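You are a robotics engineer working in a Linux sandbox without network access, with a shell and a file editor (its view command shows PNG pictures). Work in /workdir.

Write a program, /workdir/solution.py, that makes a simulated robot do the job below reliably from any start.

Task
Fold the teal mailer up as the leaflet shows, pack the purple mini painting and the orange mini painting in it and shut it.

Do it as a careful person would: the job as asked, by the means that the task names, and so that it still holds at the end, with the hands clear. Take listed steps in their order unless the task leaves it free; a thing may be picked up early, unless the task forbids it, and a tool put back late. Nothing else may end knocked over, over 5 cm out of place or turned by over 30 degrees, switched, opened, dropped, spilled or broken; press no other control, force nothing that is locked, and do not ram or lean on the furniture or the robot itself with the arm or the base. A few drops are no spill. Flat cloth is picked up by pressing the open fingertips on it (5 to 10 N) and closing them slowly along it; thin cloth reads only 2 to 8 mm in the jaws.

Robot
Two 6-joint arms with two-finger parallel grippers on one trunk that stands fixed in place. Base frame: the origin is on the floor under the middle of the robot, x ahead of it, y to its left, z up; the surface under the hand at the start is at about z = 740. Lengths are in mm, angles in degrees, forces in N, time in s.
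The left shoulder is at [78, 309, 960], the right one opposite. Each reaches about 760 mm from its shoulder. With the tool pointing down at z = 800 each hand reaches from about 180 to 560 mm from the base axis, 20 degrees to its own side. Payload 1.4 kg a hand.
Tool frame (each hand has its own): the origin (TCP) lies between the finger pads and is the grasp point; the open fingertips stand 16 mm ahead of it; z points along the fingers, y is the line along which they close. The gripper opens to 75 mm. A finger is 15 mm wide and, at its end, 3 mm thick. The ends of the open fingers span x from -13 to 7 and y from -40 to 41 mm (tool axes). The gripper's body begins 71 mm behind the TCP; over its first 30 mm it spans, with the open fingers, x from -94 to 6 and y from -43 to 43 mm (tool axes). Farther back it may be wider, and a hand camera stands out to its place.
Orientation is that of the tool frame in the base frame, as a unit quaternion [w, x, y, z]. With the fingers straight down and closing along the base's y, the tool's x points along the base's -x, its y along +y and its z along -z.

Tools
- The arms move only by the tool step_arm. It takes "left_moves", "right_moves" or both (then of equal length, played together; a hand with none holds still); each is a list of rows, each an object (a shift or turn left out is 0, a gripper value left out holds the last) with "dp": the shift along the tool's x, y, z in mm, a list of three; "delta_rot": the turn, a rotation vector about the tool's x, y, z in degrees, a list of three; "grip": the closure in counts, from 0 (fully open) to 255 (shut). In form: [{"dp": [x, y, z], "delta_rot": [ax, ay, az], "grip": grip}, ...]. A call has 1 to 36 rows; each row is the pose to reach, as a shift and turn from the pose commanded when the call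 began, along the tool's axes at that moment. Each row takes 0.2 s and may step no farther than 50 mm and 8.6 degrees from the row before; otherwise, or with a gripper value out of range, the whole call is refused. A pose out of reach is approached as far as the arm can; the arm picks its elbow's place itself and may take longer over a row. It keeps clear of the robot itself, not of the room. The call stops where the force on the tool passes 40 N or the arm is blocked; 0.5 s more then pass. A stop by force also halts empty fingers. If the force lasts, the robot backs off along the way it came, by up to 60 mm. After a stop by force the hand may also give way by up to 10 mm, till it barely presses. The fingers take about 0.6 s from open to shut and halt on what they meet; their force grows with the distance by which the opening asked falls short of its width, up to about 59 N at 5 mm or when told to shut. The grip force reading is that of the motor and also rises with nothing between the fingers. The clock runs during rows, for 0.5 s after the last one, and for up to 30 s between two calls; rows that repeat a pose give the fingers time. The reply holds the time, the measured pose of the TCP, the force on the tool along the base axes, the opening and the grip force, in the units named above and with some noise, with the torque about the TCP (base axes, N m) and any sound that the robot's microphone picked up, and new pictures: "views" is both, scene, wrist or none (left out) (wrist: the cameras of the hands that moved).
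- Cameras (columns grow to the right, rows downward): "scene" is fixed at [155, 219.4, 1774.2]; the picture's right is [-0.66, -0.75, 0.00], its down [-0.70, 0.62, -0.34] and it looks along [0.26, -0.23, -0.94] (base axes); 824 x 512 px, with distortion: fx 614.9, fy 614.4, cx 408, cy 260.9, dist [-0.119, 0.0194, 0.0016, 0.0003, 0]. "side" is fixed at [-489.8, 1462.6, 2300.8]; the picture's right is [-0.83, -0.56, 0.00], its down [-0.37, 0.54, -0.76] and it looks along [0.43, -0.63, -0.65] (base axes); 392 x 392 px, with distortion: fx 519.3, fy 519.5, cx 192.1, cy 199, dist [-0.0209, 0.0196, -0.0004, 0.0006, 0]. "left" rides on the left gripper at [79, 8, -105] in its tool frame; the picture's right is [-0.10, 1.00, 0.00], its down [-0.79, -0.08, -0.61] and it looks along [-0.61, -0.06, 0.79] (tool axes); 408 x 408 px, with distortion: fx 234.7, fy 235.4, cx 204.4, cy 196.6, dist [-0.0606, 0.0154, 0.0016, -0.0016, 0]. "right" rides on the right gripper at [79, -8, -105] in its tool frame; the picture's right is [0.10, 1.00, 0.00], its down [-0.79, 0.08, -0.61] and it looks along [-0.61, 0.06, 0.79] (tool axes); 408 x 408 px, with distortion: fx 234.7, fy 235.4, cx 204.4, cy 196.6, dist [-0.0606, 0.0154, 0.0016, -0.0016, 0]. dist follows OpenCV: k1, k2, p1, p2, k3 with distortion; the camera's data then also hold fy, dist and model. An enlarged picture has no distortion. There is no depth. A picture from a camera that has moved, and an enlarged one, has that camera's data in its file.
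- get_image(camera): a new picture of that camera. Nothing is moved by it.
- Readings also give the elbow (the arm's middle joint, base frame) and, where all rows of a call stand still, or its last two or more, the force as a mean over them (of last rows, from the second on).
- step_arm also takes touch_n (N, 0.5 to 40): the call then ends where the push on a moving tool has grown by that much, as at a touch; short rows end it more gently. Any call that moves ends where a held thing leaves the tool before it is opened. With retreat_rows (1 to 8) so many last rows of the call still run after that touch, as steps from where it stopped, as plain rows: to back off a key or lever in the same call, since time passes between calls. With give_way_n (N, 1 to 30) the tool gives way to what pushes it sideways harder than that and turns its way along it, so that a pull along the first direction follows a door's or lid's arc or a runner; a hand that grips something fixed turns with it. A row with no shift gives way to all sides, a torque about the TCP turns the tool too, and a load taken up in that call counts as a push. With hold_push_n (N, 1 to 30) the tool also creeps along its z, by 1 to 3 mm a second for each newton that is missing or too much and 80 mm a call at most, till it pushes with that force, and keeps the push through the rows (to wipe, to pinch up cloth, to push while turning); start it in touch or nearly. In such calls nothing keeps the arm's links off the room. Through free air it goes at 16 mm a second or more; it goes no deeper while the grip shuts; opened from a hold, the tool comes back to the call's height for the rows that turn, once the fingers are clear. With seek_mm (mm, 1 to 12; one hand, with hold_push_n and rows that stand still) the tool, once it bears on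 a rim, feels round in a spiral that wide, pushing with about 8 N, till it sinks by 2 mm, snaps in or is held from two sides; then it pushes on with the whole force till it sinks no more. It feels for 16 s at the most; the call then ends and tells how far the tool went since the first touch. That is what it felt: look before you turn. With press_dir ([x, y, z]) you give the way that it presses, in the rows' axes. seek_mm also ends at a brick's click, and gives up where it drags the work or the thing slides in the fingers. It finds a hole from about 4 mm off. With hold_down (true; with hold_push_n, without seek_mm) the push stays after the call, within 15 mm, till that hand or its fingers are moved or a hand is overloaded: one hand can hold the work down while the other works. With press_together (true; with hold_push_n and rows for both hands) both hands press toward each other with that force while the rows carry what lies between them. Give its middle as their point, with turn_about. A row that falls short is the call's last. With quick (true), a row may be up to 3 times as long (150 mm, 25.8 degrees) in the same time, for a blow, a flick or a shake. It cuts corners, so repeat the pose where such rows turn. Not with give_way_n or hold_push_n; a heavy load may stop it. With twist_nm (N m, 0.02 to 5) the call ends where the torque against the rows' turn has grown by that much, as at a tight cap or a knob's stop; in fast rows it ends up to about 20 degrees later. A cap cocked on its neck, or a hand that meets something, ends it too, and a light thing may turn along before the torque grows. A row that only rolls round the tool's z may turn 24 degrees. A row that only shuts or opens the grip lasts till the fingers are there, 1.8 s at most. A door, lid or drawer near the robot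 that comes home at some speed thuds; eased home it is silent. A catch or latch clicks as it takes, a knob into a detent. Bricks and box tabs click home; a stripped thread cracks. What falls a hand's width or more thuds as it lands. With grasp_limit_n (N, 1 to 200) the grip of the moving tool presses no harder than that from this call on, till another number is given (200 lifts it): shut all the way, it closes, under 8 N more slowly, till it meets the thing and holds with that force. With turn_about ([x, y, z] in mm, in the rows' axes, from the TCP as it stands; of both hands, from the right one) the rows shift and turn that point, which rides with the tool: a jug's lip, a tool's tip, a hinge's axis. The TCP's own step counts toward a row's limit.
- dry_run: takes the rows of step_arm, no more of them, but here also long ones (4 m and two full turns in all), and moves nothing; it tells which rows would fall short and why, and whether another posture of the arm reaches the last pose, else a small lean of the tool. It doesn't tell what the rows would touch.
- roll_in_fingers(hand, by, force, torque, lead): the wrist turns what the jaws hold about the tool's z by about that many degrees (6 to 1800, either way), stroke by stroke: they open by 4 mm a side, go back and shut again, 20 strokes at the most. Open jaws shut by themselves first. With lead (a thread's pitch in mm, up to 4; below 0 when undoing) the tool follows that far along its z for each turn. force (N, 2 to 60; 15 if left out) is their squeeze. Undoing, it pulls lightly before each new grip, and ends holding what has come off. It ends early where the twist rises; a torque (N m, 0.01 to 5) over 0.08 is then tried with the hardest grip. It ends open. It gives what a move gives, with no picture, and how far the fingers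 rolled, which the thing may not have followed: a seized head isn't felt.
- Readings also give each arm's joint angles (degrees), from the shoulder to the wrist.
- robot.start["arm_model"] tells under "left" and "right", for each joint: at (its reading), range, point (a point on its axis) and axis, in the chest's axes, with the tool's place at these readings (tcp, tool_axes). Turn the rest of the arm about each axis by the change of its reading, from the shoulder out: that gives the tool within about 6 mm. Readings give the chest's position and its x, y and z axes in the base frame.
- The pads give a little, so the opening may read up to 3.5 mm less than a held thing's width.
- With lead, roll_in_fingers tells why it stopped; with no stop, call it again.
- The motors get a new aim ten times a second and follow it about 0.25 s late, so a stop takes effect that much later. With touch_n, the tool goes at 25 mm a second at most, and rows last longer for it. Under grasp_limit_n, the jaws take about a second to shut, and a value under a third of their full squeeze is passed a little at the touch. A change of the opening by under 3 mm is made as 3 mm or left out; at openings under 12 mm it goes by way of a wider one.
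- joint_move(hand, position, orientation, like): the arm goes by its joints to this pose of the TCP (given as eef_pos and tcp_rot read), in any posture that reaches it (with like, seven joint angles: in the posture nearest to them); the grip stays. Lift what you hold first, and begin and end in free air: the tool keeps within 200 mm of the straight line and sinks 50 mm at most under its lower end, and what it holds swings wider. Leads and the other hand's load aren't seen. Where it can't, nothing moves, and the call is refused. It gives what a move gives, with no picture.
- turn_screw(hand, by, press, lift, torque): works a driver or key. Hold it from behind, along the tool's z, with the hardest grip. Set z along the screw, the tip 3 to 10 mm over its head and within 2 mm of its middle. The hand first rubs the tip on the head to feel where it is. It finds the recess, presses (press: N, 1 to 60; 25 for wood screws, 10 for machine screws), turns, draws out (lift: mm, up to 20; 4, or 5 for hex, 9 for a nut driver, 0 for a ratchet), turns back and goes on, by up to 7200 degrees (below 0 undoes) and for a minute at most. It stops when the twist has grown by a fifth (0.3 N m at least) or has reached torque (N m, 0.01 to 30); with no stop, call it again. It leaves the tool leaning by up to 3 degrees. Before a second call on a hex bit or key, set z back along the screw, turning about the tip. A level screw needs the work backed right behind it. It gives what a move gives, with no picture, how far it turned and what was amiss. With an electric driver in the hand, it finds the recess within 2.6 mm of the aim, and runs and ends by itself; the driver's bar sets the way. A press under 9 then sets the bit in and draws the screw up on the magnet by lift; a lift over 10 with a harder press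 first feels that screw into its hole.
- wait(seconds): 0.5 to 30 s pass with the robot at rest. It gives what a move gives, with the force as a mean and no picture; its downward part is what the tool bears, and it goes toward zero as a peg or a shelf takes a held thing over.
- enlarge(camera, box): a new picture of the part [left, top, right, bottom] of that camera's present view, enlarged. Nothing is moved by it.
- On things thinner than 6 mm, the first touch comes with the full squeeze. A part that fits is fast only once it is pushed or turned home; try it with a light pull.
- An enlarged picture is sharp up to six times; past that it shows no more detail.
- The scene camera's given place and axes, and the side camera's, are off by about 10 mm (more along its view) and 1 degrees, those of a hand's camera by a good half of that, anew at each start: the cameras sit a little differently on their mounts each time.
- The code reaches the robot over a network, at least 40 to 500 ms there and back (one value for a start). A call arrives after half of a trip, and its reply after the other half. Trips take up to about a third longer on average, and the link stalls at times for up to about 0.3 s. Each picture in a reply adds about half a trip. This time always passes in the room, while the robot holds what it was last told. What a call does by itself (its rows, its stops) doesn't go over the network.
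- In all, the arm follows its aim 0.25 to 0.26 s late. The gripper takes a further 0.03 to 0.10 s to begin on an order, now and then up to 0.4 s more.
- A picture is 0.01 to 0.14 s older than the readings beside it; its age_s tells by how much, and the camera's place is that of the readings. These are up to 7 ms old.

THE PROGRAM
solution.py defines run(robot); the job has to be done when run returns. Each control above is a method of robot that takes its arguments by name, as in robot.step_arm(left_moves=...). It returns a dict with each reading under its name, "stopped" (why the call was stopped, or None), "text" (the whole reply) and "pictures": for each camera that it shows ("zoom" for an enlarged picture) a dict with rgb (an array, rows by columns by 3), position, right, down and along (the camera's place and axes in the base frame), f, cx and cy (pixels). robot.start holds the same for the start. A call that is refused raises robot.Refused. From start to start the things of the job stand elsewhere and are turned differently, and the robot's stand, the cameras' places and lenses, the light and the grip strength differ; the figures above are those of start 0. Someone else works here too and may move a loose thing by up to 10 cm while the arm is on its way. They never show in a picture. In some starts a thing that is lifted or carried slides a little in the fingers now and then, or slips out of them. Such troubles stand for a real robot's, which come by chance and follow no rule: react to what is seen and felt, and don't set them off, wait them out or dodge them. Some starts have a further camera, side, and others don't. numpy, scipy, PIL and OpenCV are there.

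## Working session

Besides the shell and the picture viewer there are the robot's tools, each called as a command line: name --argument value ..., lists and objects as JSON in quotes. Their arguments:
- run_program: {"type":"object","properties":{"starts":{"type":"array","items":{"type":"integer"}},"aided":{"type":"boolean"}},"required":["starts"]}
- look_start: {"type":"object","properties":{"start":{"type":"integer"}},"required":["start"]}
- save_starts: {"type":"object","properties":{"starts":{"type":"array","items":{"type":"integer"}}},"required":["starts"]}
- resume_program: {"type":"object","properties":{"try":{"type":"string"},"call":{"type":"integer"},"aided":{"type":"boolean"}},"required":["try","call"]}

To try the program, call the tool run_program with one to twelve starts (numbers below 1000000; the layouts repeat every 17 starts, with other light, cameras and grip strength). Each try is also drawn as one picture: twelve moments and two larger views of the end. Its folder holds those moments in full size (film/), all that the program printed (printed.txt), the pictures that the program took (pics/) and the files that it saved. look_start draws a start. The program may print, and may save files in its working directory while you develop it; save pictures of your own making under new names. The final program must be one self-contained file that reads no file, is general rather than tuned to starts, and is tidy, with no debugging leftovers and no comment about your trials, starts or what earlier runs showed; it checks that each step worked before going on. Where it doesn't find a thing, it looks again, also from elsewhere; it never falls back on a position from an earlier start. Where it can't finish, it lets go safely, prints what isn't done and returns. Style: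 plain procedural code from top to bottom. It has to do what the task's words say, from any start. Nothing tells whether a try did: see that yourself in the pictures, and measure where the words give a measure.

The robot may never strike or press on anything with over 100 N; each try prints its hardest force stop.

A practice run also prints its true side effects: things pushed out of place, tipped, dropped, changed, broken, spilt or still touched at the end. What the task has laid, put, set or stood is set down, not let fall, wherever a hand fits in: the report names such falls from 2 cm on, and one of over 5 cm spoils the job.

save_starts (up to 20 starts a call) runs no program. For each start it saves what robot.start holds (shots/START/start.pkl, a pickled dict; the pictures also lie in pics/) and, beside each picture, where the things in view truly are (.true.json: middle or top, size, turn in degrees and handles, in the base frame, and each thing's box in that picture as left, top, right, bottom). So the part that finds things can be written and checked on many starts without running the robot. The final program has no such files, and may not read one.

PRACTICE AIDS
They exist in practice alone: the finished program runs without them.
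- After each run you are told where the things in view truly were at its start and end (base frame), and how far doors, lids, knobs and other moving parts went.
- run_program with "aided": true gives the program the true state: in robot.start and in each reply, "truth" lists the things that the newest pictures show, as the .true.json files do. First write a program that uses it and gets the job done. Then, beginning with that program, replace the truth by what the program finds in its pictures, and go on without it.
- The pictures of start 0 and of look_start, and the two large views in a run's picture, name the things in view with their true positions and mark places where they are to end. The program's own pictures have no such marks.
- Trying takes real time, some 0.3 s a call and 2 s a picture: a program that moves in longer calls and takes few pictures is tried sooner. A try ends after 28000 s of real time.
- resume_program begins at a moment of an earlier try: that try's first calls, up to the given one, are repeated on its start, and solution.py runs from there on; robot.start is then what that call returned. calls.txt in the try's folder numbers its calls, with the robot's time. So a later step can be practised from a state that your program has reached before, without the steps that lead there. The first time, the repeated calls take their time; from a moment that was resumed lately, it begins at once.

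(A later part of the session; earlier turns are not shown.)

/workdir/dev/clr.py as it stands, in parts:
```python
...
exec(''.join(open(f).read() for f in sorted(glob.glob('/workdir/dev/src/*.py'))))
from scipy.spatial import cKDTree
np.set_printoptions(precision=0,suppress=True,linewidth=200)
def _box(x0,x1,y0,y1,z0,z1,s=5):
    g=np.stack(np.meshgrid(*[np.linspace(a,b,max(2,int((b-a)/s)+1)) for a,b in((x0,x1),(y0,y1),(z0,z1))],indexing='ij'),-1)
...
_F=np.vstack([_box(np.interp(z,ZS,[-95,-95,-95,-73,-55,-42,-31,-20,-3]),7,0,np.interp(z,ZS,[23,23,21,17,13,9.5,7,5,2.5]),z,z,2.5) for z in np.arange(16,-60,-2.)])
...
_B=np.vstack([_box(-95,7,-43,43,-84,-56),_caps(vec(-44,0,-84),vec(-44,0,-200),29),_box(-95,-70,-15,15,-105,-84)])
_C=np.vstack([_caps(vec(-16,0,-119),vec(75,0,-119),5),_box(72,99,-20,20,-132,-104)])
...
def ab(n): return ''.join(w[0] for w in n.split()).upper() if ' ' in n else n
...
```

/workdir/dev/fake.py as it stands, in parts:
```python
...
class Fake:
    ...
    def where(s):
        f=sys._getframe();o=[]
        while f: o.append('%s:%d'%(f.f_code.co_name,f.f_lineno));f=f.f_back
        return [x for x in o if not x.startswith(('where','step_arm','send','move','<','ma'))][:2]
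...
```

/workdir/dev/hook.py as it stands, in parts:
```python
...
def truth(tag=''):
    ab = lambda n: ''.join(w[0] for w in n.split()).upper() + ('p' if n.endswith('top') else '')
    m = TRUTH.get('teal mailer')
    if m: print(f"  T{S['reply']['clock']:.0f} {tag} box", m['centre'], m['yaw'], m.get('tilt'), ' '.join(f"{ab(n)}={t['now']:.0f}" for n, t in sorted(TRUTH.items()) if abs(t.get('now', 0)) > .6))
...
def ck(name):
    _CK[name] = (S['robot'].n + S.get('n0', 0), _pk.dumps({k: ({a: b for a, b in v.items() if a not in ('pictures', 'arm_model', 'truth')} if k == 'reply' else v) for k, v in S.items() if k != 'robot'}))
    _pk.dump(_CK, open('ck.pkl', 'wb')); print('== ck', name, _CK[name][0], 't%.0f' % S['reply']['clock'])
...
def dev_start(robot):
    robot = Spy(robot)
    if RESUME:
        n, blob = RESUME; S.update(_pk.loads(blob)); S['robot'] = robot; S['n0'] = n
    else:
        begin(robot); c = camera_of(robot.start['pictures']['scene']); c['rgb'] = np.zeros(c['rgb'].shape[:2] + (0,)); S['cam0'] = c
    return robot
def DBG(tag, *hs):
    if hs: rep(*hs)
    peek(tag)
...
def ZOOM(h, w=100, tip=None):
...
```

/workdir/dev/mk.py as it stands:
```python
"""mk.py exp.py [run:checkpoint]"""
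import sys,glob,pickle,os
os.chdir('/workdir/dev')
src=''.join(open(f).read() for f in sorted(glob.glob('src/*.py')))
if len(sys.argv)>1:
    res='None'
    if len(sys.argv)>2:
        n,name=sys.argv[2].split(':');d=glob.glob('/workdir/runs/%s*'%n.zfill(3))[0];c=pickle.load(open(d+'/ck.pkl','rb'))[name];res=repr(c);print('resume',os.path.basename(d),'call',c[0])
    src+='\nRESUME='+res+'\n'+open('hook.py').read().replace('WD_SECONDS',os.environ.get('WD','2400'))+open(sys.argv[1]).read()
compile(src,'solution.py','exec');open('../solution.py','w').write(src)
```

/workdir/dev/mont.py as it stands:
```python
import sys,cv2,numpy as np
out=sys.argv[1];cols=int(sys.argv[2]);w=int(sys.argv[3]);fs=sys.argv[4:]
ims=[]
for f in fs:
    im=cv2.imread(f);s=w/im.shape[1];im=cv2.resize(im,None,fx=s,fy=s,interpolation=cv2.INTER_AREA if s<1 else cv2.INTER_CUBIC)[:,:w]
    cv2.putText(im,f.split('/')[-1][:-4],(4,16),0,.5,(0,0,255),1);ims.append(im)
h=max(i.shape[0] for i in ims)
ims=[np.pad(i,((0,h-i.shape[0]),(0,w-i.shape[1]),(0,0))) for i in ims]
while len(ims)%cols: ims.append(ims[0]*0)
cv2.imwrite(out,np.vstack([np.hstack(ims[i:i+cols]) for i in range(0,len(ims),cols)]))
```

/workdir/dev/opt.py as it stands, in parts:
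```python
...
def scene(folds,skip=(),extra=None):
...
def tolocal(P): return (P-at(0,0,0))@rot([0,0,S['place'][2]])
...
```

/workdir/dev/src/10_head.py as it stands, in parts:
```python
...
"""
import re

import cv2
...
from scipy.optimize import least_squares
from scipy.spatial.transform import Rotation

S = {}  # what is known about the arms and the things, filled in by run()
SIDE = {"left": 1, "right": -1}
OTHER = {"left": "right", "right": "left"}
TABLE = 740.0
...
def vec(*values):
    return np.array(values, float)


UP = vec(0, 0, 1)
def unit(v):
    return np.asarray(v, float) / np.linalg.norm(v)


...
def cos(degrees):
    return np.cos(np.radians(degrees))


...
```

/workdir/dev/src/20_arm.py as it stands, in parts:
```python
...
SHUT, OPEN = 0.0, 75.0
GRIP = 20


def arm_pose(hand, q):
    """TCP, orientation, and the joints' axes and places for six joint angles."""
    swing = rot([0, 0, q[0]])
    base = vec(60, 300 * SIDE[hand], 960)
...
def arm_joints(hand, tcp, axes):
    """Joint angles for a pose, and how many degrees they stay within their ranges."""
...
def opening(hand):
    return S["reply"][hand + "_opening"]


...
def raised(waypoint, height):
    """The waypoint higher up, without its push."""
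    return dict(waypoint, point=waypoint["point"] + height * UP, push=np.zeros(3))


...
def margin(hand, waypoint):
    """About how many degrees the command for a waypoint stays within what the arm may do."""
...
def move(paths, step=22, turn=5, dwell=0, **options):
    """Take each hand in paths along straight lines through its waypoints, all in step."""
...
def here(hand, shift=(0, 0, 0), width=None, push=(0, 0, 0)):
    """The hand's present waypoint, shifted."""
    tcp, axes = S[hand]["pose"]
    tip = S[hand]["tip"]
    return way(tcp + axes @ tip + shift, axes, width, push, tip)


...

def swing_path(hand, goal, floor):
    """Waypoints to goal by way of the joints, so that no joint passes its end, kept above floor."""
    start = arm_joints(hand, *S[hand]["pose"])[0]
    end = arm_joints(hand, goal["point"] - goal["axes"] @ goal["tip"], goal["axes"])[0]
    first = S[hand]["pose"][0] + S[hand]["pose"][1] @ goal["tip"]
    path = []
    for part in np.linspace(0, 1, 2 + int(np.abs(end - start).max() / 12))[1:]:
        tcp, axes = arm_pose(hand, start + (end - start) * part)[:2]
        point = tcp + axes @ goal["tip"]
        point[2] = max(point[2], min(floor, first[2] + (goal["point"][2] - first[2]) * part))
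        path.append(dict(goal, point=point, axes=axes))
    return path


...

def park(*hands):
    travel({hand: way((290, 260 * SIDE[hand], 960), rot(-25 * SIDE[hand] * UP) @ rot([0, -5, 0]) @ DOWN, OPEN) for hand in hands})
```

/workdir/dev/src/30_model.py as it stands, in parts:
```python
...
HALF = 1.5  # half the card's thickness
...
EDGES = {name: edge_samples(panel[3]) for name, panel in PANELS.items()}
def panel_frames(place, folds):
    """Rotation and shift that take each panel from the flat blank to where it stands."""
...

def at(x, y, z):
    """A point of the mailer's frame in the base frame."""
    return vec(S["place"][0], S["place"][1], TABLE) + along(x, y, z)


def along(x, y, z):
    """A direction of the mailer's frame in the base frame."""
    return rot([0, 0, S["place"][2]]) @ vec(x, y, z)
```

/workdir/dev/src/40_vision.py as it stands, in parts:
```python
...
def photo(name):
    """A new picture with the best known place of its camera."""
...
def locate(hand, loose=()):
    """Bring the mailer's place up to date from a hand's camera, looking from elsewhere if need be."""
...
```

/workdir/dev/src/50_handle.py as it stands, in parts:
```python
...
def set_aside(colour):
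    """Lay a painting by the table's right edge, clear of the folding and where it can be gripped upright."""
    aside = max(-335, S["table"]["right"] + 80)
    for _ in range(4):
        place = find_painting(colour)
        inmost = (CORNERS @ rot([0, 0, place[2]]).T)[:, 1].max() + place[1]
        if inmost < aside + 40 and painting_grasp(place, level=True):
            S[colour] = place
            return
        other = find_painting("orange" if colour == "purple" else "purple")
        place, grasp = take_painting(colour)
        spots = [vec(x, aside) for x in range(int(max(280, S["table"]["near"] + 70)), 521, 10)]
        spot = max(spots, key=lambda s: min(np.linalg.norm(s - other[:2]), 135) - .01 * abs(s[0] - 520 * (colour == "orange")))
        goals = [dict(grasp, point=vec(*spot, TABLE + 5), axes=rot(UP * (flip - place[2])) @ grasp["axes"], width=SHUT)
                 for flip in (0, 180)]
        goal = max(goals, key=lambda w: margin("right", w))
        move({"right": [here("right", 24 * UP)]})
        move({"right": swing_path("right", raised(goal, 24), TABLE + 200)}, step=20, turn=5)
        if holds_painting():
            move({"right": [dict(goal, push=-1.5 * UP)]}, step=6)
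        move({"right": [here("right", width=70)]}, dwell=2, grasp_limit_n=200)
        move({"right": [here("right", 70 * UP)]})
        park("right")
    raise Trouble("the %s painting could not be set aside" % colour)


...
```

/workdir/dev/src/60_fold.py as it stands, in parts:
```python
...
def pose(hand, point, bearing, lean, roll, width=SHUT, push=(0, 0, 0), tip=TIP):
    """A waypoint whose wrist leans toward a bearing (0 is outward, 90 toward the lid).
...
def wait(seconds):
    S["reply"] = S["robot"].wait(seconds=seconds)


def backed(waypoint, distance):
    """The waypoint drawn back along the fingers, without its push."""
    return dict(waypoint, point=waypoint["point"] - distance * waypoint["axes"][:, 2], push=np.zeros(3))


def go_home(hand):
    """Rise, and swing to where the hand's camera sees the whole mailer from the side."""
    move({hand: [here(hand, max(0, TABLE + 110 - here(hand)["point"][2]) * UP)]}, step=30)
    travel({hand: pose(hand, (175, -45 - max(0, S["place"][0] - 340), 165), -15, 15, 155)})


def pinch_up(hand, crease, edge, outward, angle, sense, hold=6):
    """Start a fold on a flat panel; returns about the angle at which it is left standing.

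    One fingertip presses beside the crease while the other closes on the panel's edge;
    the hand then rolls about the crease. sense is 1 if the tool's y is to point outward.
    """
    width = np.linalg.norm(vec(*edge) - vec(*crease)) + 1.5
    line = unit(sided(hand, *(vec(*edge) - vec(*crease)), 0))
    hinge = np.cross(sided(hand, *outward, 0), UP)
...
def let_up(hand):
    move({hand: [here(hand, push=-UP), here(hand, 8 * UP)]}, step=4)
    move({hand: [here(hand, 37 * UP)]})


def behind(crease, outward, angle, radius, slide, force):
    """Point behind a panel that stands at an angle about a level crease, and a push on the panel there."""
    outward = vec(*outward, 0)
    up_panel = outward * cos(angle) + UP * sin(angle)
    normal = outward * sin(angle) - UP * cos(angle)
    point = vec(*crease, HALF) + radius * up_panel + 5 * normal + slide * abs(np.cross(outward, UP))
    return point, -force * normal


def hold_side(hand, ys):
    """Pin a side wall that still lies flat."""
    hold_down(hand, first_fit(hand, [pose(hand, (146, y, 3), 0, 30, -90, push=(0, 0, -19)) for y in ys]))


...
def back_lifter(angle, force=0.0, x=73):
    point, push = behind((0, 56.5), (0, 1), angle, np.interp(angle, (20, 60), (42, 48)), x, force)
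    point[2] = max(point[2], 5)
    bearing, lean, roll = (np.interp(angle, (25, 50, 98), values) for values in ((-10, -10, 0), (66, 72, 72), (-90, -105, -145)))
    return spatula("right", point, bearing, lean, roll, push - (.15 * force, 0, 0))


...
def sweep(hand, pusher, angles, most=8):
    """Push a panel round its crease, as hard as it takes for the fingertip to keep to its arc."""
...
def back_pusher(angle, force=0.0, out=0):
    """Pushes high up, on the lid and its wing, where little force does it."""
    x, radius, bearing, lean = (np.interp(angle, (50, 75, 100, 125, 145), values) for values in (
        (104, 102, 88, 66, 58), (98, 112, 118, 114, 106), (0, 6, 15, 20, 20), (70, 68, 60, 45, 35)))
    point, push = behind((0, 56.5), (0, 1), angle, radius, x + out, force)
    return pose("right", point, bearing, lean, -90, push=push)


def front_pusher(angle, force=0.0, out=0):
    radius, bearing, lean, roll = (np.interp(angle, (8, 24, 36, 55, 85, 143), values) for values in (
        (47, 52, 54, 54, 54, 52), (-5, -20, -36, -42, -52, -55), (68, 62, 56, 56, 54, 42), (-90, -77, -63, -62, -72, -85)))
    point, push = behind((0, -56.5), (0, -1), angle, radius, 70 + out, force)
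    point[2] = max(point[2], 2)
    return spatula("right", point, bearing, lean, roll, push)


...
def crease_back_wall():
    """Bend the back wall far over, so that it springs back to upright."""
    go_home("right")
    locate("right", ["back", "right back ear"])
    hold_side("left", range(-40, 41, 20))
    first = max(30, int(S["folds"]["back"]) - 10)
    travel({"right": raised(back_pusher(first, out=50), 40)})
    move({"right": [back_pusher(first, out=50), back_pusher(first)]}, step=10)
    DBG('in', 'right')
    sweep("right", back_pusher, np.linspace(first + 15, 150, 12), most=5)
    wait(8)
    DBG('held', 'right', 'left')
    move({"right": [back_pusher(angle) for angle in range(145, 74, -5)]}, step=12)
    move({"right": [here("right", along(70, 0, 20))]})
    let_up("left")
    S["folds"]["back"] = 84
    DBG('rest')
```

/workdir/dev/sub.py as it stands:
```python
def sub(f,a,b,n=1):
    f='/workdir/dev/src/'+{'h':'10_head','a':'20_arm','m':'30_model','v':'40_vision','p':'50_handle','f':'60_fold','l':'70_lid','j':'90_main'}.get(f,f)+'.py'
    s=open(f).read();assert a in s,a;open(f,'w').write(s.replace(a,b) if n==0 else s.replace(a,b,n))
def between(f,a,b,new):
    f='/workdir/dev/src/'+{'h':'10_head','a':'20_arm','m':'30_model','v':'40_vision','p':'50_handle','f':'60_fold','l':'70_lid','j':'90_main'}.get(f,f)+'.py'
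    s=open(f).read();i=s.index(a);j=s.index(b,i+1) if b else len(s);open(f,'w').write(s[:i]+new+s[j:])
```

View /tmp/m.png

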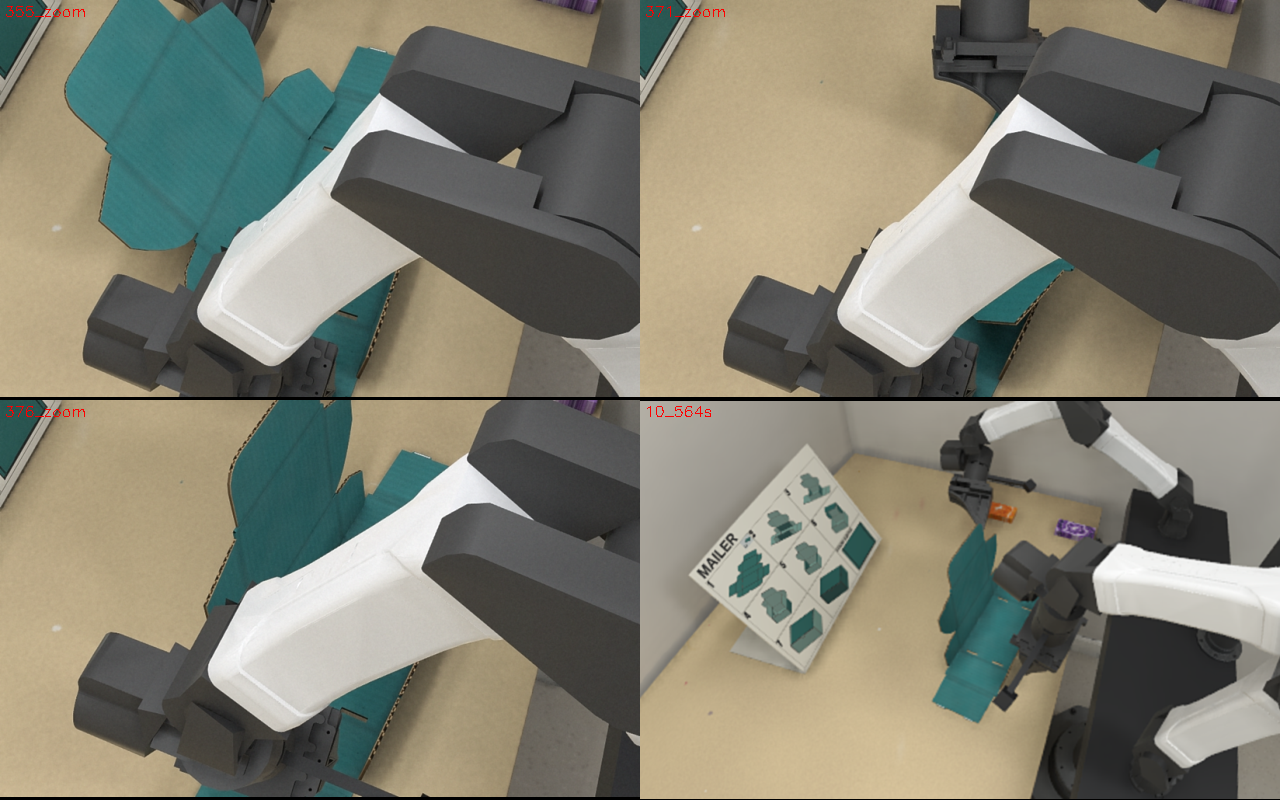

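```bash
cd /workdir/dev; cat > /tmp/e.py <<'EOF'
from sub import *
between('a','def swing_path','def park','''def swing_path(hand, start, goal):
    """Waypoints from start to goal by way of the joints, so that no joint passes its end, without dipping."""
    first, last = (arm_joints(hand, w["point"] - w["axes"] @ w["tip"], w["axes"])[0] for w in (start, goal))
    height = (start["point"] + start["axes"] @ (goal["tip"] - start["tip"]))[2]
    path = []
    for part in np.linspace(0, 1, 3 + int(np.abs(last - first).max() / 8))[1:]:
        tcp, axes = arm_pose(hand, first + (last - first) * part)[:2]
        point = tcp + axes @ goal["tip"]
        point[2] = max(point[2], min(TABLE + 200, height + (goal["point"][2] - height) * part))
        path.append(dict(goal, point=point, axes=axes))
    return path


def hand_balls(hand, waypoint, width):
    """Centres and radii of balls that cover a hand and its forearm."""
    tcp = waypoint["point"] - waypoint["axes"] @ waypoint["tip"]
    joints = arm_pose(hand, arm_joints(hand, tcp, waypoint["axes"])[0])[3]
    balls = np.vstack([(FINGER_BALLS + (0, width / 2, 0, 0)) * (1, side, 1, 1) for side in (1, -1)] + [BODY_BALLS])
    links = np.vstack([np.linspace(joints[4], joints[3], 3), np.linspace(joints[3], joints[2], 8)])
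    return np.vstack([tcp + balls[:, :3] @ waypoint["axes"].T, links]), np.r_[balls[:, 3], np.full(len(links), 44)]


def route(hand, goal):
    """The shortest of a few ways to a goal that keeps clear of the mailer, the table and the other arm."""
    card = cKDTree(mailer_points())
    others, sizes = hand_balls(OTHER[hand], here(OTHER[hand]), opening(OTHER[hand]))
    widths = {opening(hand), opening(hand) if goal["width"] is None else goal["width"]}

    def room(waypoint):
        gaps = [5 * margin(hand, waypoint) + 10]
        for centres, radii in (hand_balls(hand, waypoint, width) for width in widths):
            gaps += [(card.query(centres)[0] - radii).min(), (centres[:, 2] - radii).min() - TABLE,
                     (cdist(centres, others) - sizes - radii[:, None]).min() - 10]
        return min(gaps)

    def detours(end):
        """Straight ways out from one end, with their lengths and what room they lack."""
        needed = min(room(end) - 1, 15)
        shifts = [vec(-back, out * SIDE[hand], up) for up in (0, 40, 90, 140) for out in (0, 70, 140) for back in (0, 60)]
        for shift in shifts + [-distance * end["axes"][:, 2] for distance in (50, 100)]:
            steps = [dict(end, point=end["point"] + shift * part) for part in (.25, .5, .75, 1)]
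            yield np.linalg.norm(shift), max(0, needed - min(map(room, steps))), steps[-1]

    start, best = here(hand), (np.inf, [])
    direct = swing_path(hand, start, goal)
    if min(map(room, direct)) >= min(room(start) - 1, room(goal) - 1, 15):
        return direct
    pairs = itertools.product(detours(start), detours(goal))
    for (_, lack, out), (_, more, back) in sorted(pairs, key=lambda p: p[0][0] + p[1][0] + 50 * (p[0][1] + p[1][1]))[:200]:
        swing = swing_path(hand, out, back)
        lack = max(lack, more, 15 - min(map(room, [out] + swing)))
        best = min(best, (lack, [out] + swing + [goal]), key=lambda option: option[0])
        if lack <= 0:
            break
    return best[1]


def travel(goals):
    """Take hands through free air to their goals."""
    move({hand: route(hand, goal) for hand, goal in goals.items()}, step=36, turn=7, grasp_limit_n=200)


''')
sub('a','GRIP = 20\n','''GRIP = 20
FINGER_BALLS = vec((2, 1, 12, 6), (-5, 3, -2, 12), (-5, 5, -20, 13), (-28, 5, -22, 13), (-5, 10, -42, 14),
                   (-32, 10, -42, 15), (-58, 10, -45, 15), (-84, 10, -54, 14))
BODY_BALLS = vec(*[(x, y, -70, 19) for x in (-82, -57, -31, -6) for y in (-29, 0, 29)],
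                 *[(-44, 0, z, 33) for z in (-105, -135, -165)], *[(x, 0, -119, 12) for x in (5, 28, 50)], (85, 0, -118, 26))
''')
sub('h','import re\n','import itertools\nimport re\n')
sub('h','from scipy.spatial.transform','from scipy.spatial import cKDTree\nfrom scipy.spatial.distance import cdist\nfrom scipy.spatial.transform')
sub('m','def at(x','''def mailer_points():
    """Points all over the panels as they are known to stand."""
    clouds = [np.zeros((1, 3))]
    for name, (axes, shift) in panel_frames(S["place"], S["folds"]).items() if S["folds"] else ():
        rim = EDGES[name][0]
        clouds += [(rim + (rim.mean(0) - rim) * part) @ axes.T + shift for part in (0, .25, .5, .75)]
    return np.vstack(clouds)


def at(x''')
sub('p','swing_path("right", raised(goal, 24), TABLE + 200)','swing_path("right", here("right"), raised(goal, 24))')
between('f','def go_home','def pinch_up','''def go_home(*hands):
    """Go where the hand's camera sees the whole mailer from the side."""
    for hand in hands:
        travel({hand: pose(hand, (185, -45 - max(0, S["place"][0] - 340), 165), -15, 15, 155)})


''')
between('f','def behind','def hold_side','''def behind(name, folds, x, y, force):
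    """Point just behind a folded panel, given on the flat blank, and a push on the panel there."""
    axes, shift = panel_frames(np.zeros(3), folds)[name]
    return axes @ vec(x, y, HALF - 5) + shift - TABLE * UP, force * axes[:, 2]


''')
sub('f','behind((0, 56.5), (0, 1), angle, np.interp(angle, (20, 60), (42, 48)), x, force)','behind("back", {"back": angle}, x, np.interp(angle, (20, 60), (98, 104)), force)')
sub('f','behind((0, 56.5), (0, 1), angle, radius, x + out, force)','behind("back", {"back": angle}, x + out, 56.5 + radius, force)')
sub('f','behind((0, -56.5), (0, -1), angle, radius, 70 + out, force)','behind("front", {"front": angle}, 70 + out, -56.5 - radius, force)')
sub('f','np.linspace(first + 15, 150, 12), most=5)','np.linspace(first + 15, 144, 11), most=2)')
sub('f','range(145, 74, -5)','range(140, 74, -5)')
EOF
python3 /tmp/e.py
cat > dp.py <<'EOF'
from opt import *
from clr import _F,_B,_C,_caps
_Fs=_F[_F[:,2]<3][::4];_Bs=_B[::2];_Cs=_C[::2]
def fgap(h,w,sc,tipfree=14):
    R=w['axes'];p=w['point']-R@w['tip'];wd=w['width'] or 0;J=arm_pose(h,arm_joints(h,p,R)[0])[3]
    f=_Fs[_Fs[:,2]<16-tipfree]+(0,wd/2,0);best=(99,'')
    for part,P,k in (('fin',np.vstack([f,f*(1,-1,1)])@R.T+p,2),('body',_Bs@R.T+p,1),('cam',_Cs@R.T+p,1),('arm',np.vstack([np.linspace(J[4],J[3],5),np.linspace(J[3],J[2],10)]),1)):
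        L=tolocal(P);r=42*(part=='arm');best=min(best,((L[:,2].min()-3-r)*k,part+'/table'))
        for t,N in sc:
            d,i=t.query(L,distance_upper_bound=30+r);j=d.argmin()
            if d[j]<30+r: best=min(best,((d[j]-1.5-r)*k,part+'/'+ab(N[i[j]])))
        if best[0]<0: break
    return best
def dp(keys,make,scenes,grid,steps,xs=(385,410),ys=(20,),hands=('right','left'),cap=16,tipfree=14,pen=None,extra=None):
    """make(hand,key,*params)->way; scenes(key)->list"""
    G=np.array(list(itertools.product(*grid)),float);sc=[];info=[]
    for k in keys:
        s=scenes(k);row=[];inf=[]
        for g in G:
            m=99
            for x in xs:
              for y in ys:
                for h in hands:
                    S['place']=vec(x,y,-90);m=min(m,margin(h,make(h,k,*g)))
                    if m<1: break
                if m<1: break
              if m<1: break
            if m<1: row.append(-20+max(m,-50)*.1);inf.append((round(m),));continue
            gp=fgap('right',make('right',k,*g),s,tipfree);row.append(min(gp[0],2.5*m,cap)+.02*min(m,15)-(extra(k,*g) if extra else 0));inf.append((round(m),round(gp[0]),gp[1]))
        sc.append(np.array(row));info.append(inf)
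    D=np.abs(G[:,None]-G[None])/np.array(steps,float);cost=np.where(D.max(2)<=1.001,(D**2).sum(2)*.3,1e6)
    f=lambda s:np.exp(np.clip((8-s)/3,-20,12))
    V=f(sc[0]);bk=[]
    for s in sc[1:]:
        T=V[:,None]+cost;bk.append(T.argmin(0));V=T.min(0)+f(s)
    i=V.argmin();path=[i]
    for b in bk[::-1]: i=b[i];path.append(i)
    for k,i,inf in zip(keys,path[::-1],info): print(k,G[i],inf[i])
EOF
cat > o5.py <<'EOF'
from dp import *
import sys
base={'front':82,'back':80}
end=sys.argv[1];sg=1 if end=='back' else -1;other=float(sys.argv[2])
n='right %s ear'%end;o='right %s ear'%('front' if end=='back' else 'back')
def mk(h,a,b,l,r):
    p,f=behind(n,dict(base,**{n:a}),85+40,sg*(56.5+28),1.5)
    return pose(h,p,b,l,r,push=f)
dp([-15,15,45,75,100,125,150],mk,lambda a:[scene(dict(base,**{n:a,o:other}))],[range(-90,31,15),range(10,71,12),range(-200,101,20)],(15,12,20))
EOF
time (python3 o5.py back 0 > /tmp/a.txt & python3 o5.py front 90 > /tmp/b.txt; wait); cat /tmp/a.txt /tmp/b.txt
```

```text
Traceback (most recent call last):
  File "/tmp/e.py", line 1, in <module>
    from sub import *
ModuleNotFoundError: No module named 'sub'
Traceback (most recent call last):
Traceback (most recent call last):
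  File "/workdir/dev/o5.py", line 9, in <module>
    dp([-15,15,45,75,100,125,150],mk,lambda a:[scene(dict(base,**{n:a,o:other}))],[range(-90,31,15),range(10,71,12),range(-200,101,20)],(15,12,20))
    ~~^^^^^^^^^^^^^^^^^^^^^^^^^^^^^^^^^^^^^^^^^^^^^^^^^^^^^^^^^^^^^^^^^^^^^^^^^^^^^^^^^^^^^^^^^^^^^^^^^^^^^^^^^^^^^^^^^^^^^^^^^^^^^^^^^^^^^^^^^^^^^
  File "/workdir/dev/dp.py", line 24, in dp
    S['place']=vec(x,y,-90);m=min(m,margin(h,make(h,k,*g)))
                                             ~~~~^^^^^^^^
  File "/workdir/dev/o5.py", line 7, in mk
    p,f=behind(n,dict(base,**{n:a}),85+40,sg*(56.5+28),1.5)
        ~~~~~~^^^^^^^^^^^^^^^^^^^^^^^^^^^^^^^^^^^^^^^^^^^^^
TypeError: behind() missing 1 required positional argument: 'force'
  File "/workdir/dev/o5.py", line 9, in <module>
    dp([-15,15,45,75,100,125,150],mk,lambda a:[scene(dict(base,**{n:a,o:other}))],[range(-90,31,15),range(10,71,12),range(-200,101,20)],(15,12,20))
    ~~^^^^^^^^^^^^^^^^^^^^^^^^^^^^^^^^^^^^^^^^^^^^^^^^^^^^^^^^^^^^^^^^^^^^^^^^^^^^^^^^^^^^^^^^^^^^^^^^^^^^^^^^^^^^^^^^^^^^^^^^^^^^^^^^^^^^^^^^^^^^^
  File "/workdir/dev/dp.py", line 24, in dp
    S['place']=vec(x,y,-90);m=min(m,margin(h,make(h,k,*g)))
                                             ~~~~^^^^^^^^
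  File "/workdir/dev/o5.py", line 7, in mk
    p,f=behind(n,dict(base,**{n:a}),85+40,sg*(56.5+28),1.5)
        ~~~~~~^^^^^^^^^^^^^^^^^^^^^^^^^^^^^^^^^^^^^^^^^^^^^
TypeError: behind() missing 1 required positional argument: 'force'

real	0m0.762s
user	0m1.107s
sys	0m0.135s
```

```bash
cd /workdir/dev; export PYTHONPATH=/workdir/dev; python3 /tmp/e.py;  time (python3 o5.py back 0 > /tmp/a.txt & python3 o5.py front 90 > /tmp/b.txt; wait); cat /tmp/a.txt /tmp/b.txt
```

```text
Traceback (most recent call last):
Traceback (most recent call last):
  File "/workdir/dev/o5.py", line 1, in <module>
    from dp import *
  File "/workdir/dev/o5.py", line 1, in <module>
    from dp import *
  File "/workdir/dev/dp.py", line 1, in <module>
    from opt import *
  File "/workdir/dev/dp.py", line 1, in <module>
    from opt import *
  File "/workdir/dev/opt.py", line 1, in <module>
    from clr import *
  File "/workdir/dev/opt.py", line 1, in <module>
    from clr import *
  File "/workdir/dev/clr.py", line 2, in <module>
    exec(''.join(open(f).read() for f in sorted(glob.glob('/workdir/dev/src/*.py'))))
    ~~~~^^^^^^^^^^^^^^^^^^^^^^^^^^^^^^^^^^^^^^^^^^^^^^^^^^^^^^^^^^^^^^^^^^^^^^^^^^^^^
  File "/workdir/dev/clr.py", line 2, in <module>
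    exec(''.join(open(f).read() for f in sorted(glob.glob('/workdir/dev/src/*.py'))))
    ~~~~^^^^^^^^^^^^^^^^^^^^^^^^^^^^^^^^^^^^^^^^^^^^^^^^^^^^^^^^^^^^^^^^^^^^^^^^^^^^^
  File "<string>", line 10, in <module>
  File "<string>", line 10, in <module>
ModuleNotFoundError: No module named 'cv2'
ModuleNotFoundError: No module named 'cv2'

real	0m0.049s
user	0m0.085s
sys	0m0.012s
```

```bash
cd /workdir/dev; echo $PYTHONPATH; grep -c "def route" src/20_arm.py; time (python3 o5.py back 0 > /tmp/a.txt & python3 o5.py front 90 > /tmp/b.txt; wait); cat /tmp/a.txt /tmp/b.txt
```

```text
1
-15 [ -45.   70. -100.] (14, 4, 'fin/RBE')
15 [ -30.   70. -120.] (30, 2, 'fin/RBE')
45 [ -15.   70. -120.] (21, 11, 'fin/RBE')
75 [ -30.   58. -120.] (32, 15, 'fin/RBE')
100 [ -45.   58. -120.] (26, 21, 'fin/RBE')
125 [ -45.   58. -120.] (29, 23, 'body/RW')
150 [ -60.   58. -120.] (27, 16, 'body/RFE')
-15 [ -75.   46. -100.] (2, 5, 'fin/RFE')
15 [ -75.   46. -100.] (5, 16, 'fin/RFE')
45 [ -60.   46. -100.] (13, 18, 'fin/RFE')
75 [ -45.   46. -120.] (14, 17, 'fin/RFE')
100 [ -30.   46. -140.] (22, 17, 'fin/RFE')
125 [ -15.   46. -140.] (29, 13, 'fin/RFE')
150 [   0.   46. -160.] (44, 12, 'fin/RFE')
real	0m28.572s
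user	0m51.973s
sys	0m0.132s
```

```bash
cd /workdir/dev; python3 - <<'EOF'
s=open('dp.py').read()
s=s.replace("            m=99\n","            m=99;w=make('right',k,*g)\n            if pen is not None and min((w['axes']@unit(v))@unit(w['push']) for v in ((0,.15,1),(0,-.15,1),(1,0,1)))<pen: row.append(-25);inf.append('side');continue\n",1)
open('dp.py','w').write(s)
s=open('o5.py').read()
s=s.replace("range(-90,31,15),range(10,71,12),range(-200,101,20)],(15,12,20))","range(-90,46,15),range(10,71,12),range(-200,101,20)],(15,12,20),pen=-.05)").replace('[-15,15','[-5,15')
open('o5.py','w').write(s)
EOF
time (python3 o5.py back 0 > /tmp/a.txt & python3 o5.py front 90 > /tmp/b.txt; wait); cat /tmp/a.txt /tmp/b.txt
```

```text
-5 [ 15.  58. -60.] (2, -1, 'fin/RBE')
15 [ 15.  58. -80.] (9, 7, 'fin/RBE')
45 [ 15.  58. -80.] (18, 18, 'fin/RBE')
75 [  0.  58. -80.] (29, 16, 'body/RW')
100 [-15.  58. -80.] (35, 16, 'body/RW')
125 [-30.  58. -80.] (36, 19, 'body/RW')
150 [-45.  58. -80.] (27, 15, 'body/RFE')
-5 [-45.  46. -60.] (8, 6, 'fin/RFE')
15 [-45.  46. -60.] (11, 15, 'fin/RFE')
45 [-45.  46. -60.] (15, 17, 'fin/RFE')
75 [-30.  46. -60.] (28, 18, 'fin/RFE')
100 [-15.  46. -60.] (35, 19, 'fin/RFE')
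125 [-15.  46. -60.] (33, 15, 'fin/RFE')
150 [  0.  46. -40.] (41, 9, 'fin/RFE')
real	0m17.728s
user	0m33.865s
sys	0m0.108s
```

```bash
cd /workdir/dev; cat >> src/60_fold.py <<'EOF'


def ear_pusher(hand, end):
    name = "right %s ear" % end
    slants = {"back": ((15, 12, 0, -15, -30, -45), (58,) * 6, (-76,) * 6),
              "front": ((-45, -42, -30, -18, -12, 0), (46,) * 6, (-68, -62, -60, -60, -58, -42))}[end]

    def pusher(angle, force=0.0):
        folds = {end: S["folds"][end] + 6 * cos(angle), name: angle}
        point, push = behind(name, folds, np.interp(angle, (0, 45), (128, 125)), 84 if end == "back" else -84, force)
        return pose(hand, point, *(np.interp(angle, (0, 45, 75, 100, 125, 155), values) for values in slants), push=push)

    return pusher


def fold_ear(hand, end):
    """Bend an ear far into the box, so that it springs back to the side's line."""
    name, pusher = "%s %s ear" % (hand, end), ear_pusher(hand, end)
    first = S["folds"].get(name, 0) - 14
    travel({hand: backed(pusher(first), 35)})
    move({hand: [pusher(first)]}, step=10)
    DBG('in', hand)
    sweep(hand, pusher, np.linspace(first + 24, 158, 9), most=2.5)
    wait(4)
    DBG('held', hand)
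    move({hand: [pusher(angle) for angle in range(150, 69, -10)]}, step=12)
    move({hand: [backed(here(hand), 40)]})
    S["folds"][name] = 90
    DBG('rest')
EOF
cat > x2.py <<'EOF'
def run(robot):
    dev_start(robot)
    crease_back_wall(); ck('back')
    for hand in ('right','left'):
        go_home(hand); locate(hand, ['front','back']); print(S['place'], S['folds'])
        if hand=='left': hold_side('right', (0,-20))
        for end in ('back','front'): fold_ear(hand,end)
        let_up(OTHER[hand]); ck(hand+'ears')
    go_home('right','left'); photo('right'); photo('left'); ck('ears')
EOF
python3 - <<'EOF'
from sub import *
sub('f','''    move({"right": [here("right", along(70, 0, 20))]})
    let_up("left")
''','''    move({"right": [here("right", along(70, 0, 20))]})
''')
EOF
python3 mk.py x2.py 46:front1
```

```text
resume 046_start11 call 291
```

resume_program --try "046_start11" --call 291 --aided true

```text
start 11: the program crashed; ended at 639 s after 75 calls; force stops 0; side effects: gift box right side is still touched; picture: runs/047_start11/film.png
truly, at the start (base frame, mm): teal mailer middle [405.0, 61.0, 741.0], turned -70.0 degrees; purple mini painting middle [314.0, -186.0, 749.0], turned -115.0 degrees; teal mailer inside top [409.0, 62.0, 743.0], turned -70.0 degrees; orange mini painting middle [477.0, -279.0, 749.0], turned 2.0 degrees; teal mailer left front ear middle [285.0, 134.0, 741.0], turned to -0.0 degrees (shut 90.0, open 0.0); teal mailer front wall middle [323.0, 30.0, 741.0], turned to 0.0 degrees (shut 90.0, open 0.0); teal mailer left outer wall middle [363.0, 173.0, 741.0], turned to -0.0 degrees (shut 90.0, open 0.0); teal mailer left wall top middle [351.0, 206.0, 741.0], turned to 0.0 degrees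 (shut 90.0, open 0.0); teal mailer right front ear middle [362.0, -72.0, 741.0], turned to -0.0 degrees (shut 90.0, open 0.0); teal mailer left inner wall middle [339.0, 238.0, 741.0], turned to 0.0 degrees (shut 90.0, open 0.0); teal mailer right inner wall middle [471.0, -117.0, 741.0], turned to 0.0 degrees (shut 90.0, open 0.0); teal mailer left back ear middle [448.0, 194.0, 741.0], turned to 0.0 degrees (shut 90.0, open 0.0); teal mailer right wall top middle [459.0, -84.0, 741.0], turned to 0.0 degrees (shut 90.0, open 0.0); teal mailer back wall middle [488.0, 91.0, 741.0], turned to -0.0 degrees (shut 90.0, open 0.0); teal mailer right outer wall middle [447.0, -52.0, 741.0], turned to -0.0 degrees (shut 90.0, open 0.0); teal mailer right back ear middle [524.0, -12.0, 741.0], turned to 0.0 degrees (shut 90.0, open 0.0)
truly, at the end (base frame, mm): teal mailer middle [393.0, 41.0, 742.0], turned -90.0 degrees; purple mini painting middle [278.0, -337.0, 749.0], turned 179.0 degrees; teal mailer inside top [397.0, 41.0, 743.0], turned -90.0 degrees; orange mini painting middle [498.0, -341.0, 749.0], turned -1.0 degrees; teal mailer right wall top middle [392.0, -114.0, 742.0], turned to 1.2 degrees (shut 90.0, open 0.0); teal mailer right outer wall middle [392.0, -79.0, 741.0], turned to -0.0 degrees (shut 90.0, open 0.0); teal mailer right inner wall middle [392.0, -148.0, 743.0], turned to 1.3 degrees (shut 90.0, open 0.0); teal mailer right back ear middle [439.0, -46.0, 779.0], turned to 84.6 degrees (shut 90.0, open 0.0); teal mailer right front ear middle [348.0, -43.0, 779.0], turned to 92.0 degrees (shut 90.0, open 0.0); teal mailer right lid wing middle [498.0, -60.0, 849.0], turned to -2.2 degrees (shut 90.0, open 0.0); teal mailer back wall middle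 [463.0, 41.0, 770.0], turned to 65.0 degrees (shut 90.0, open 0.0); teal mailer front wall middle [325.0, 42.0, 771.0], turned to 68.6 degrees (shut 90.0, open 0.0); teal mailer left front ear middle [325.0, 151.0, 769.0], turned to -1.2 degrees (shut 90.0, open 0.0); teal mailer lid middle [498.0, 40.0, 849.0], turned to 1.1 degrees (shut 90.0, open 0.0); teal mailer left inner wall middle [394.0, 230.0, 742.0], turned to -0.0 degrees (shut 90.0, open 0.0); teal mailer left wall top middle [394.0, 196.0, 742.0], turned to 1.3 degrees (shut 90.0, open 0.0)
truly, parts that move: teal mailer left front ear turns from 90 (shut) to 0 (open) degrees: -0 at the start, -7.7 to 0.2 on the way, -1.2 at the end; teal mailer front wall turns from 90 (shut) to 0 (open) degrees: 0 at the start, 0 to 138.7 on the way, 68.6 at the end; teal mailer left outer wall turns from 90 (shut) to 0 (open) degrees: -0 at the start, -0.1 to 2.3 on the way, -0 at the end; teal mailer left wall top turns from 90 (shut) to 0 (open) degrees: 0 at the start, 0 to 2.4 on the way, 1.3 at the end; teal mailer right front ear turns from 90 (shut) to 0 (open) degrees: -0 at the start, -8.5 to 157.7 on the way, 92 at the end; teal mailer left inner wall turns from 90 (shut) to 0 (open) degrees: 0 at the start, 0 to 0 on the way, -0 at the end; teal mailer right inner wall turns from 90 (shut) to 0 (open) degrees: 0 at the start, 0 to 1.3 on the way, 1.3 at the end; teal mailer left back ear turns from 90 (shut) to 0 (open) degrees: 0 at the start, -6.4 to 0.1 on the way, -1.1 at the end
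np.float64(18.64738590523895), 'back': np.float64(81.10065883920697), 'front': np.float64(80.97053693388864)}
   t569 r [128.7  58.8  26.3] e[ 0.7 -0.6 -2.5] o0.0/38.5
  T569 in box [393.0, 41.0, 742.0] -90.0 0 BW=80 FW=82 LBE=-1 LFE=-1 LWTp=2 L=1 RBE=14 RFE=-2 RIW=1 RLW=-2 RWTp=1 TF=-1
[29:F1.1 e2,-0,-3][45:F1.1 e1,-0,-2][61:F1.2 e1,-1,-1][77:F1.3 e1,1,0][93:F1.1 e-1,-1,1][109:F1.2 e0,2,2][126:F1.3 e-0,2,3][142:F1.4 e1,2,1][158:F1.9 e3,-1,-3]   t585 r [52.8 42.4 30. ] e[ 3.  -1.9 -3. ] o0.0/39.2
  T585 held box [393.0, 41.0, 742.0] -90.0 0 BW=65 FW=82 LBE=-1 LFE=-1 LWTp=2 L=1 RBE=145 RFE=-2 RIW=1 RLW=-2 RWTp=1 TF=-1
  T590 rest box [393.0, 41.0, 742.0] -90.0 0 BW=65 FW=82 LBE=-1 LFE=-1 LWTp=2 L=1 RBE=85 RFE=-2 RIW=1 RLW=-2 RWTp=1 TF=-1
   t596 r [126.6 -72.7  27.4] e[ 1.   0.6 -0.7] o0.0/38.7
  T596 in box [393.0, 41.0, 742.0] -90.0 0 BW=65 FW=82 LBE=-1 LFE=-1 LWTp=2 L=1 RBE=85 RFE=-2 RIW=1 RLW=-2 RWTp=1 TF=-1
[10:F0.4 e-1,2,-2][28:F0.1 e-0,-1,-3][47:F0.3 e1,-3,-4][66:F0.2 e-1,1,1][84:F0.3 e-0,4,3][102:F0.6 e0,3,3][121:F0.6 e-0,2,1][140:F0.9 e-0,3,1][158:F0.9 e-0,-0,2]   t613 r [ 49.2 -44.5  34.6] e[-0.6 -0.   1.6] o0.0/39.5
  T613 held box [393.0, 41.0, 742.0] -90.0 0 BW=65 FW=69 LBE=-1 LFE=-1 LWTp=2 L=1 RBE=85 RFE=158 RIW=1 RLW=-2 RWTp=1 TF=-1
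  T617 rest box [393.0, 41.0, 742.0] -90.0 0 BW=65 FW=69 LBE=-1 LFE=-1 LWTp=2 L=1 RBE=85 RFE=92 RIW=1 RLW=-2 RWTp=1 TF=-1
== ck rightears 358 t622
[401.2  47.5 -89.1] {'right back ear': 90, 'back': np.float64(65.27145502515684), 'front': np.float64(71.18403404754463), 'right front ear': 90}
Traceback (most recent call last):
  File "solution.py", line 1369, in run
    for end in ('back','front'): fold_ear(hand,end)
                                 ~~~~~~~~^^^^^^^^^^
  File "solution.py", line 1254, in fold_ear
    travel({hand: backed(pusher(first), 35)})
    ~~~~~~^^^^^^^^^^^^^^^^^^^^^^^^^^^^^^^^^^^
  File "solution.py", line 383, in travel
    move({hand: route(hand, goal) for hand, goal in goals.items()}, step=36, turn=7, grasp_limit_n=200)
    ~~~~^^^^^^^^^^^^^^^^^^^^^^^^^^^^^^^^^^^^^^^^^^^^^^^^^^^^^^^^^^^^^^^^^^^^^^^^^^^^^^^^^^^^^^^^^^^^^^^
  File "solution.py", line 260, in move
    raise Trouble("the %s arm can't reach a waypoint" % hand)
<run_path>.Trouble: the left arm can't reach a waypoint
```

```bash
cd /workdir/dev; head -12 ../runs/047_start11/printed.txt | cut -c1-330; ls ../runs/047_start11/pics/*.png; python3 mont.py /tmp/m.png 3 420 ../runs/047_start11/pics/*right.png ../runs/047_start11/pics/*left.png  ../runs/047_start11/film/11*
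```

```text
   t522 r [106.  136.9  50.6] e[ 2.  -1.8 -4.5] o0.0/38.4
  T522 in box [393.0, 41.0, 742.0] -90.0 0 BW=46 FW=82 LFE=-1 RBE=18 RFE=-2 RLW=-5 RWTp=1
[51:F1.0 e0,-2,-2][60:F1.1 e-0,-1,-4][70:F1.2 e1,1,-0][79:F0.9 e1,-2,-2][88:F0.4 e0,-3,1][98:F0.3 e-1,-1,2][107:F0.9 e-2,5,1][107:F1.2 e-1,2,0][116:F1.3 e1,-0,2][125:F1.1 e1,-4,0][135:F1.3 e-0,2,1][144:F2.0 e3,3,3]   t550 r [ 61.8 -24.8  70.7] e[3.4 1.9 2.6] o0.0/39.1 l [-146.3  -37.6    4.6] e[-0.3  2.4  1.6] o0.0/35.0
  T550 held box [393.0, 41.0, 742.0] -90.0 0 BW=105 FW=82 LBE=-6 LFE=-1 LWTp=2 L=10 RBE=-7 RFE=-2 RLW=-2 RWTp=1 TF=-1
  T555 rest box [393.0, 41.0, 742.0] -90.0 0 BW=80 FW=82 LBE=-1 LFE=-1 LWTp=2 L=1 RFE=-2 RIW=1 RLW=-2 RWTp=1 TF=-1
== ck back 320 t555
[400.2  47.5 -89.7] {'right back ear': np.float64(18.64738590523895), 'back': np.float64(81.10065883920697), 'front': np.float64(80.97053693388864)}
   t569 r [128.7  58.8  26.3] e[ 0.7 -0.6 -2.5] o0.0/38.5
  T569 in box [393.0, 41.0, 742.0] -90.0 0 BW=80 FW=82 LBE=-1 LFE=-1 LWTp=2 L=1 RBE=14 RFE=-2 RIW=1 RLW=-2 RWTp=1 TF=-1
[29:F1.1 e2,-0,-3][45:F1.1 e1,-0,-2][61:F1.2 e1,-1,-1][77:F1.3 e1,1,0][93:F1.1 e-1,-1,1][109:F1.2 e0,2,2][126:F1.3 e-0,2,3][142:F1.4 e1,2,1][158:F1.9 e3,-1,-3]   t585 r [52.8 42.4 30. ] e[ 3.  -1.9 -3. ] o0.0/39.2
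  T585 held box [393.0, 41.0, 742.0] -90.0 0 BW=65 FW=82 LBE=-1 LFE=-1 LWTp=2 L=1 RBE=145 RFE=-2 RIW=1 RLW=-2 RWTp=1 TF=-1
  T590 rest box [393.0, 41.0, 742.0] -90.0 0 BW=65 FW=82 LBE=-1 LFE=-1 LWTp=2 L=1 RBE=85 RFE=-2 RIW=1 RLW=-2 RWTp=1 TF=-1
../runs/047_start11/pics/343_zoom.png
../runs/047_start11/pics/347_right.png
../runs/047_start11/pics/356_zoom.png
../runs/047_start11/pics/371_zoom.png
../runs/047_start11/pics/375_zoom.png
../runs/047_start11/pics/377_right.png
../runs/047_start11/pics/380_zoom.png
../runs/047_start11/pics/392_zoom.png
../runs/047_start11/pics/395_zoom.png
../runs/047_start11/pics/398_zoom.png
../runs/047_start11/pics/409_zoom.png
../runs/047_start11/pics/413_zoom.png
../runs/047_start11/pics/417_left.png
```

View /tmp/m.png

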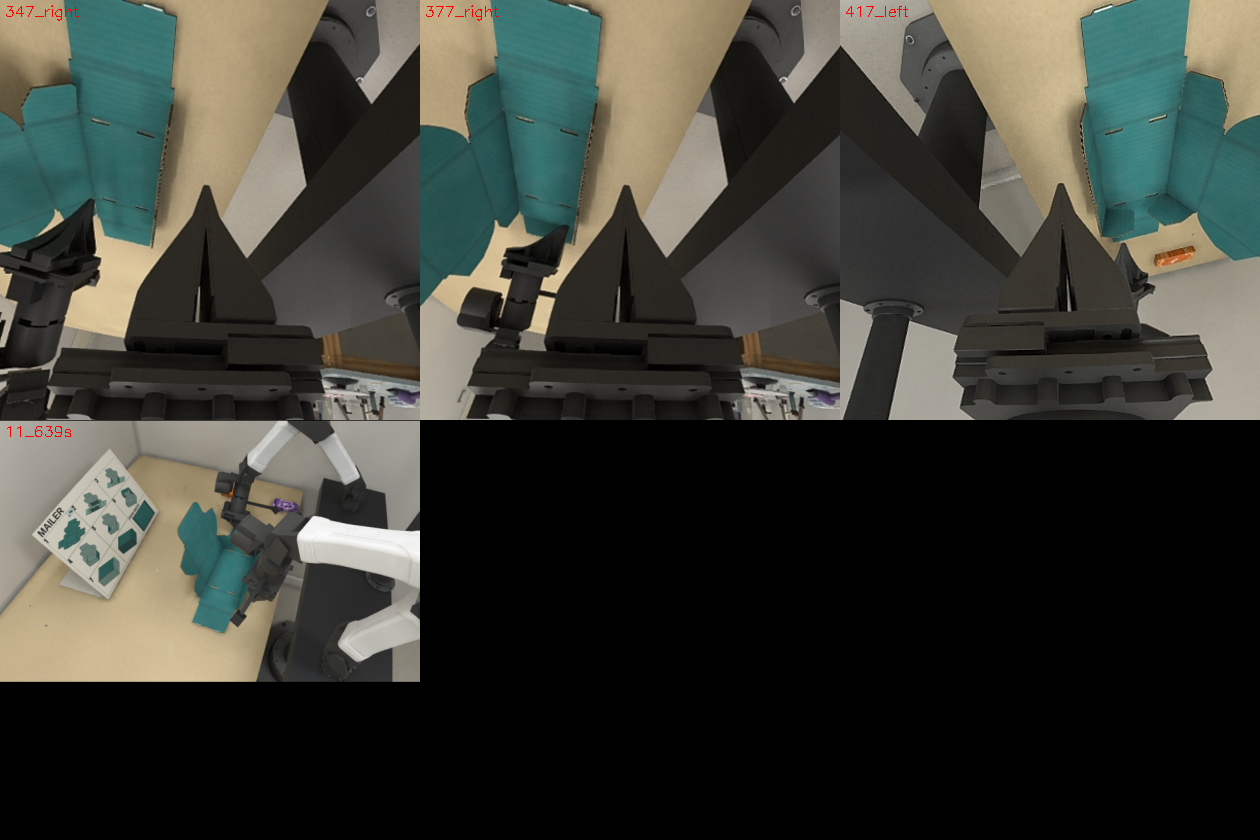

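```bash
cd /workdir/dev; cat > x2.py <<'EOF'
def run(robot):
    dev_start(robot)
    go_home('right'); locate('right', ['front','back'])
    hold_side('left',(0,-20))
    travel({"right": back_pusher(55, out=50)})
    move({"right": [back_pusher(55)]}, step=10)
    sweep("right", back_pusher, (70,80,90,97,102), most=1.5)
    wait(3); ZOOM('right'); truth('held')
    move({"right": [back_pusher(a) for a in (90,80,70)]}, step=10)
    move({"right": [here("right", along(70, 0, 20))]}); go_home('right'); photo('right'); truth('rest')
    travel({"right": raised(front_pusher(58), 50)})
    move({"right": [front_pusher(58)]}, step=10)
    sweep("right", front_pusher, (70,80,90,97,102), most=4)
    wait(3); ZOOM('right'); truth('held')
    move({"right": [front_pusher(a) for a in (90,80,70)]}, step=10)
    move({"right": [here("right", 60*UP)]}); go_home('right'); photo('right'); truth('rest')
    wait(20); photo('right'); truth('20s')
EOF
python3 mk.py x2.py 47:rightears
```

```text
resume 047_start11 call 358
```

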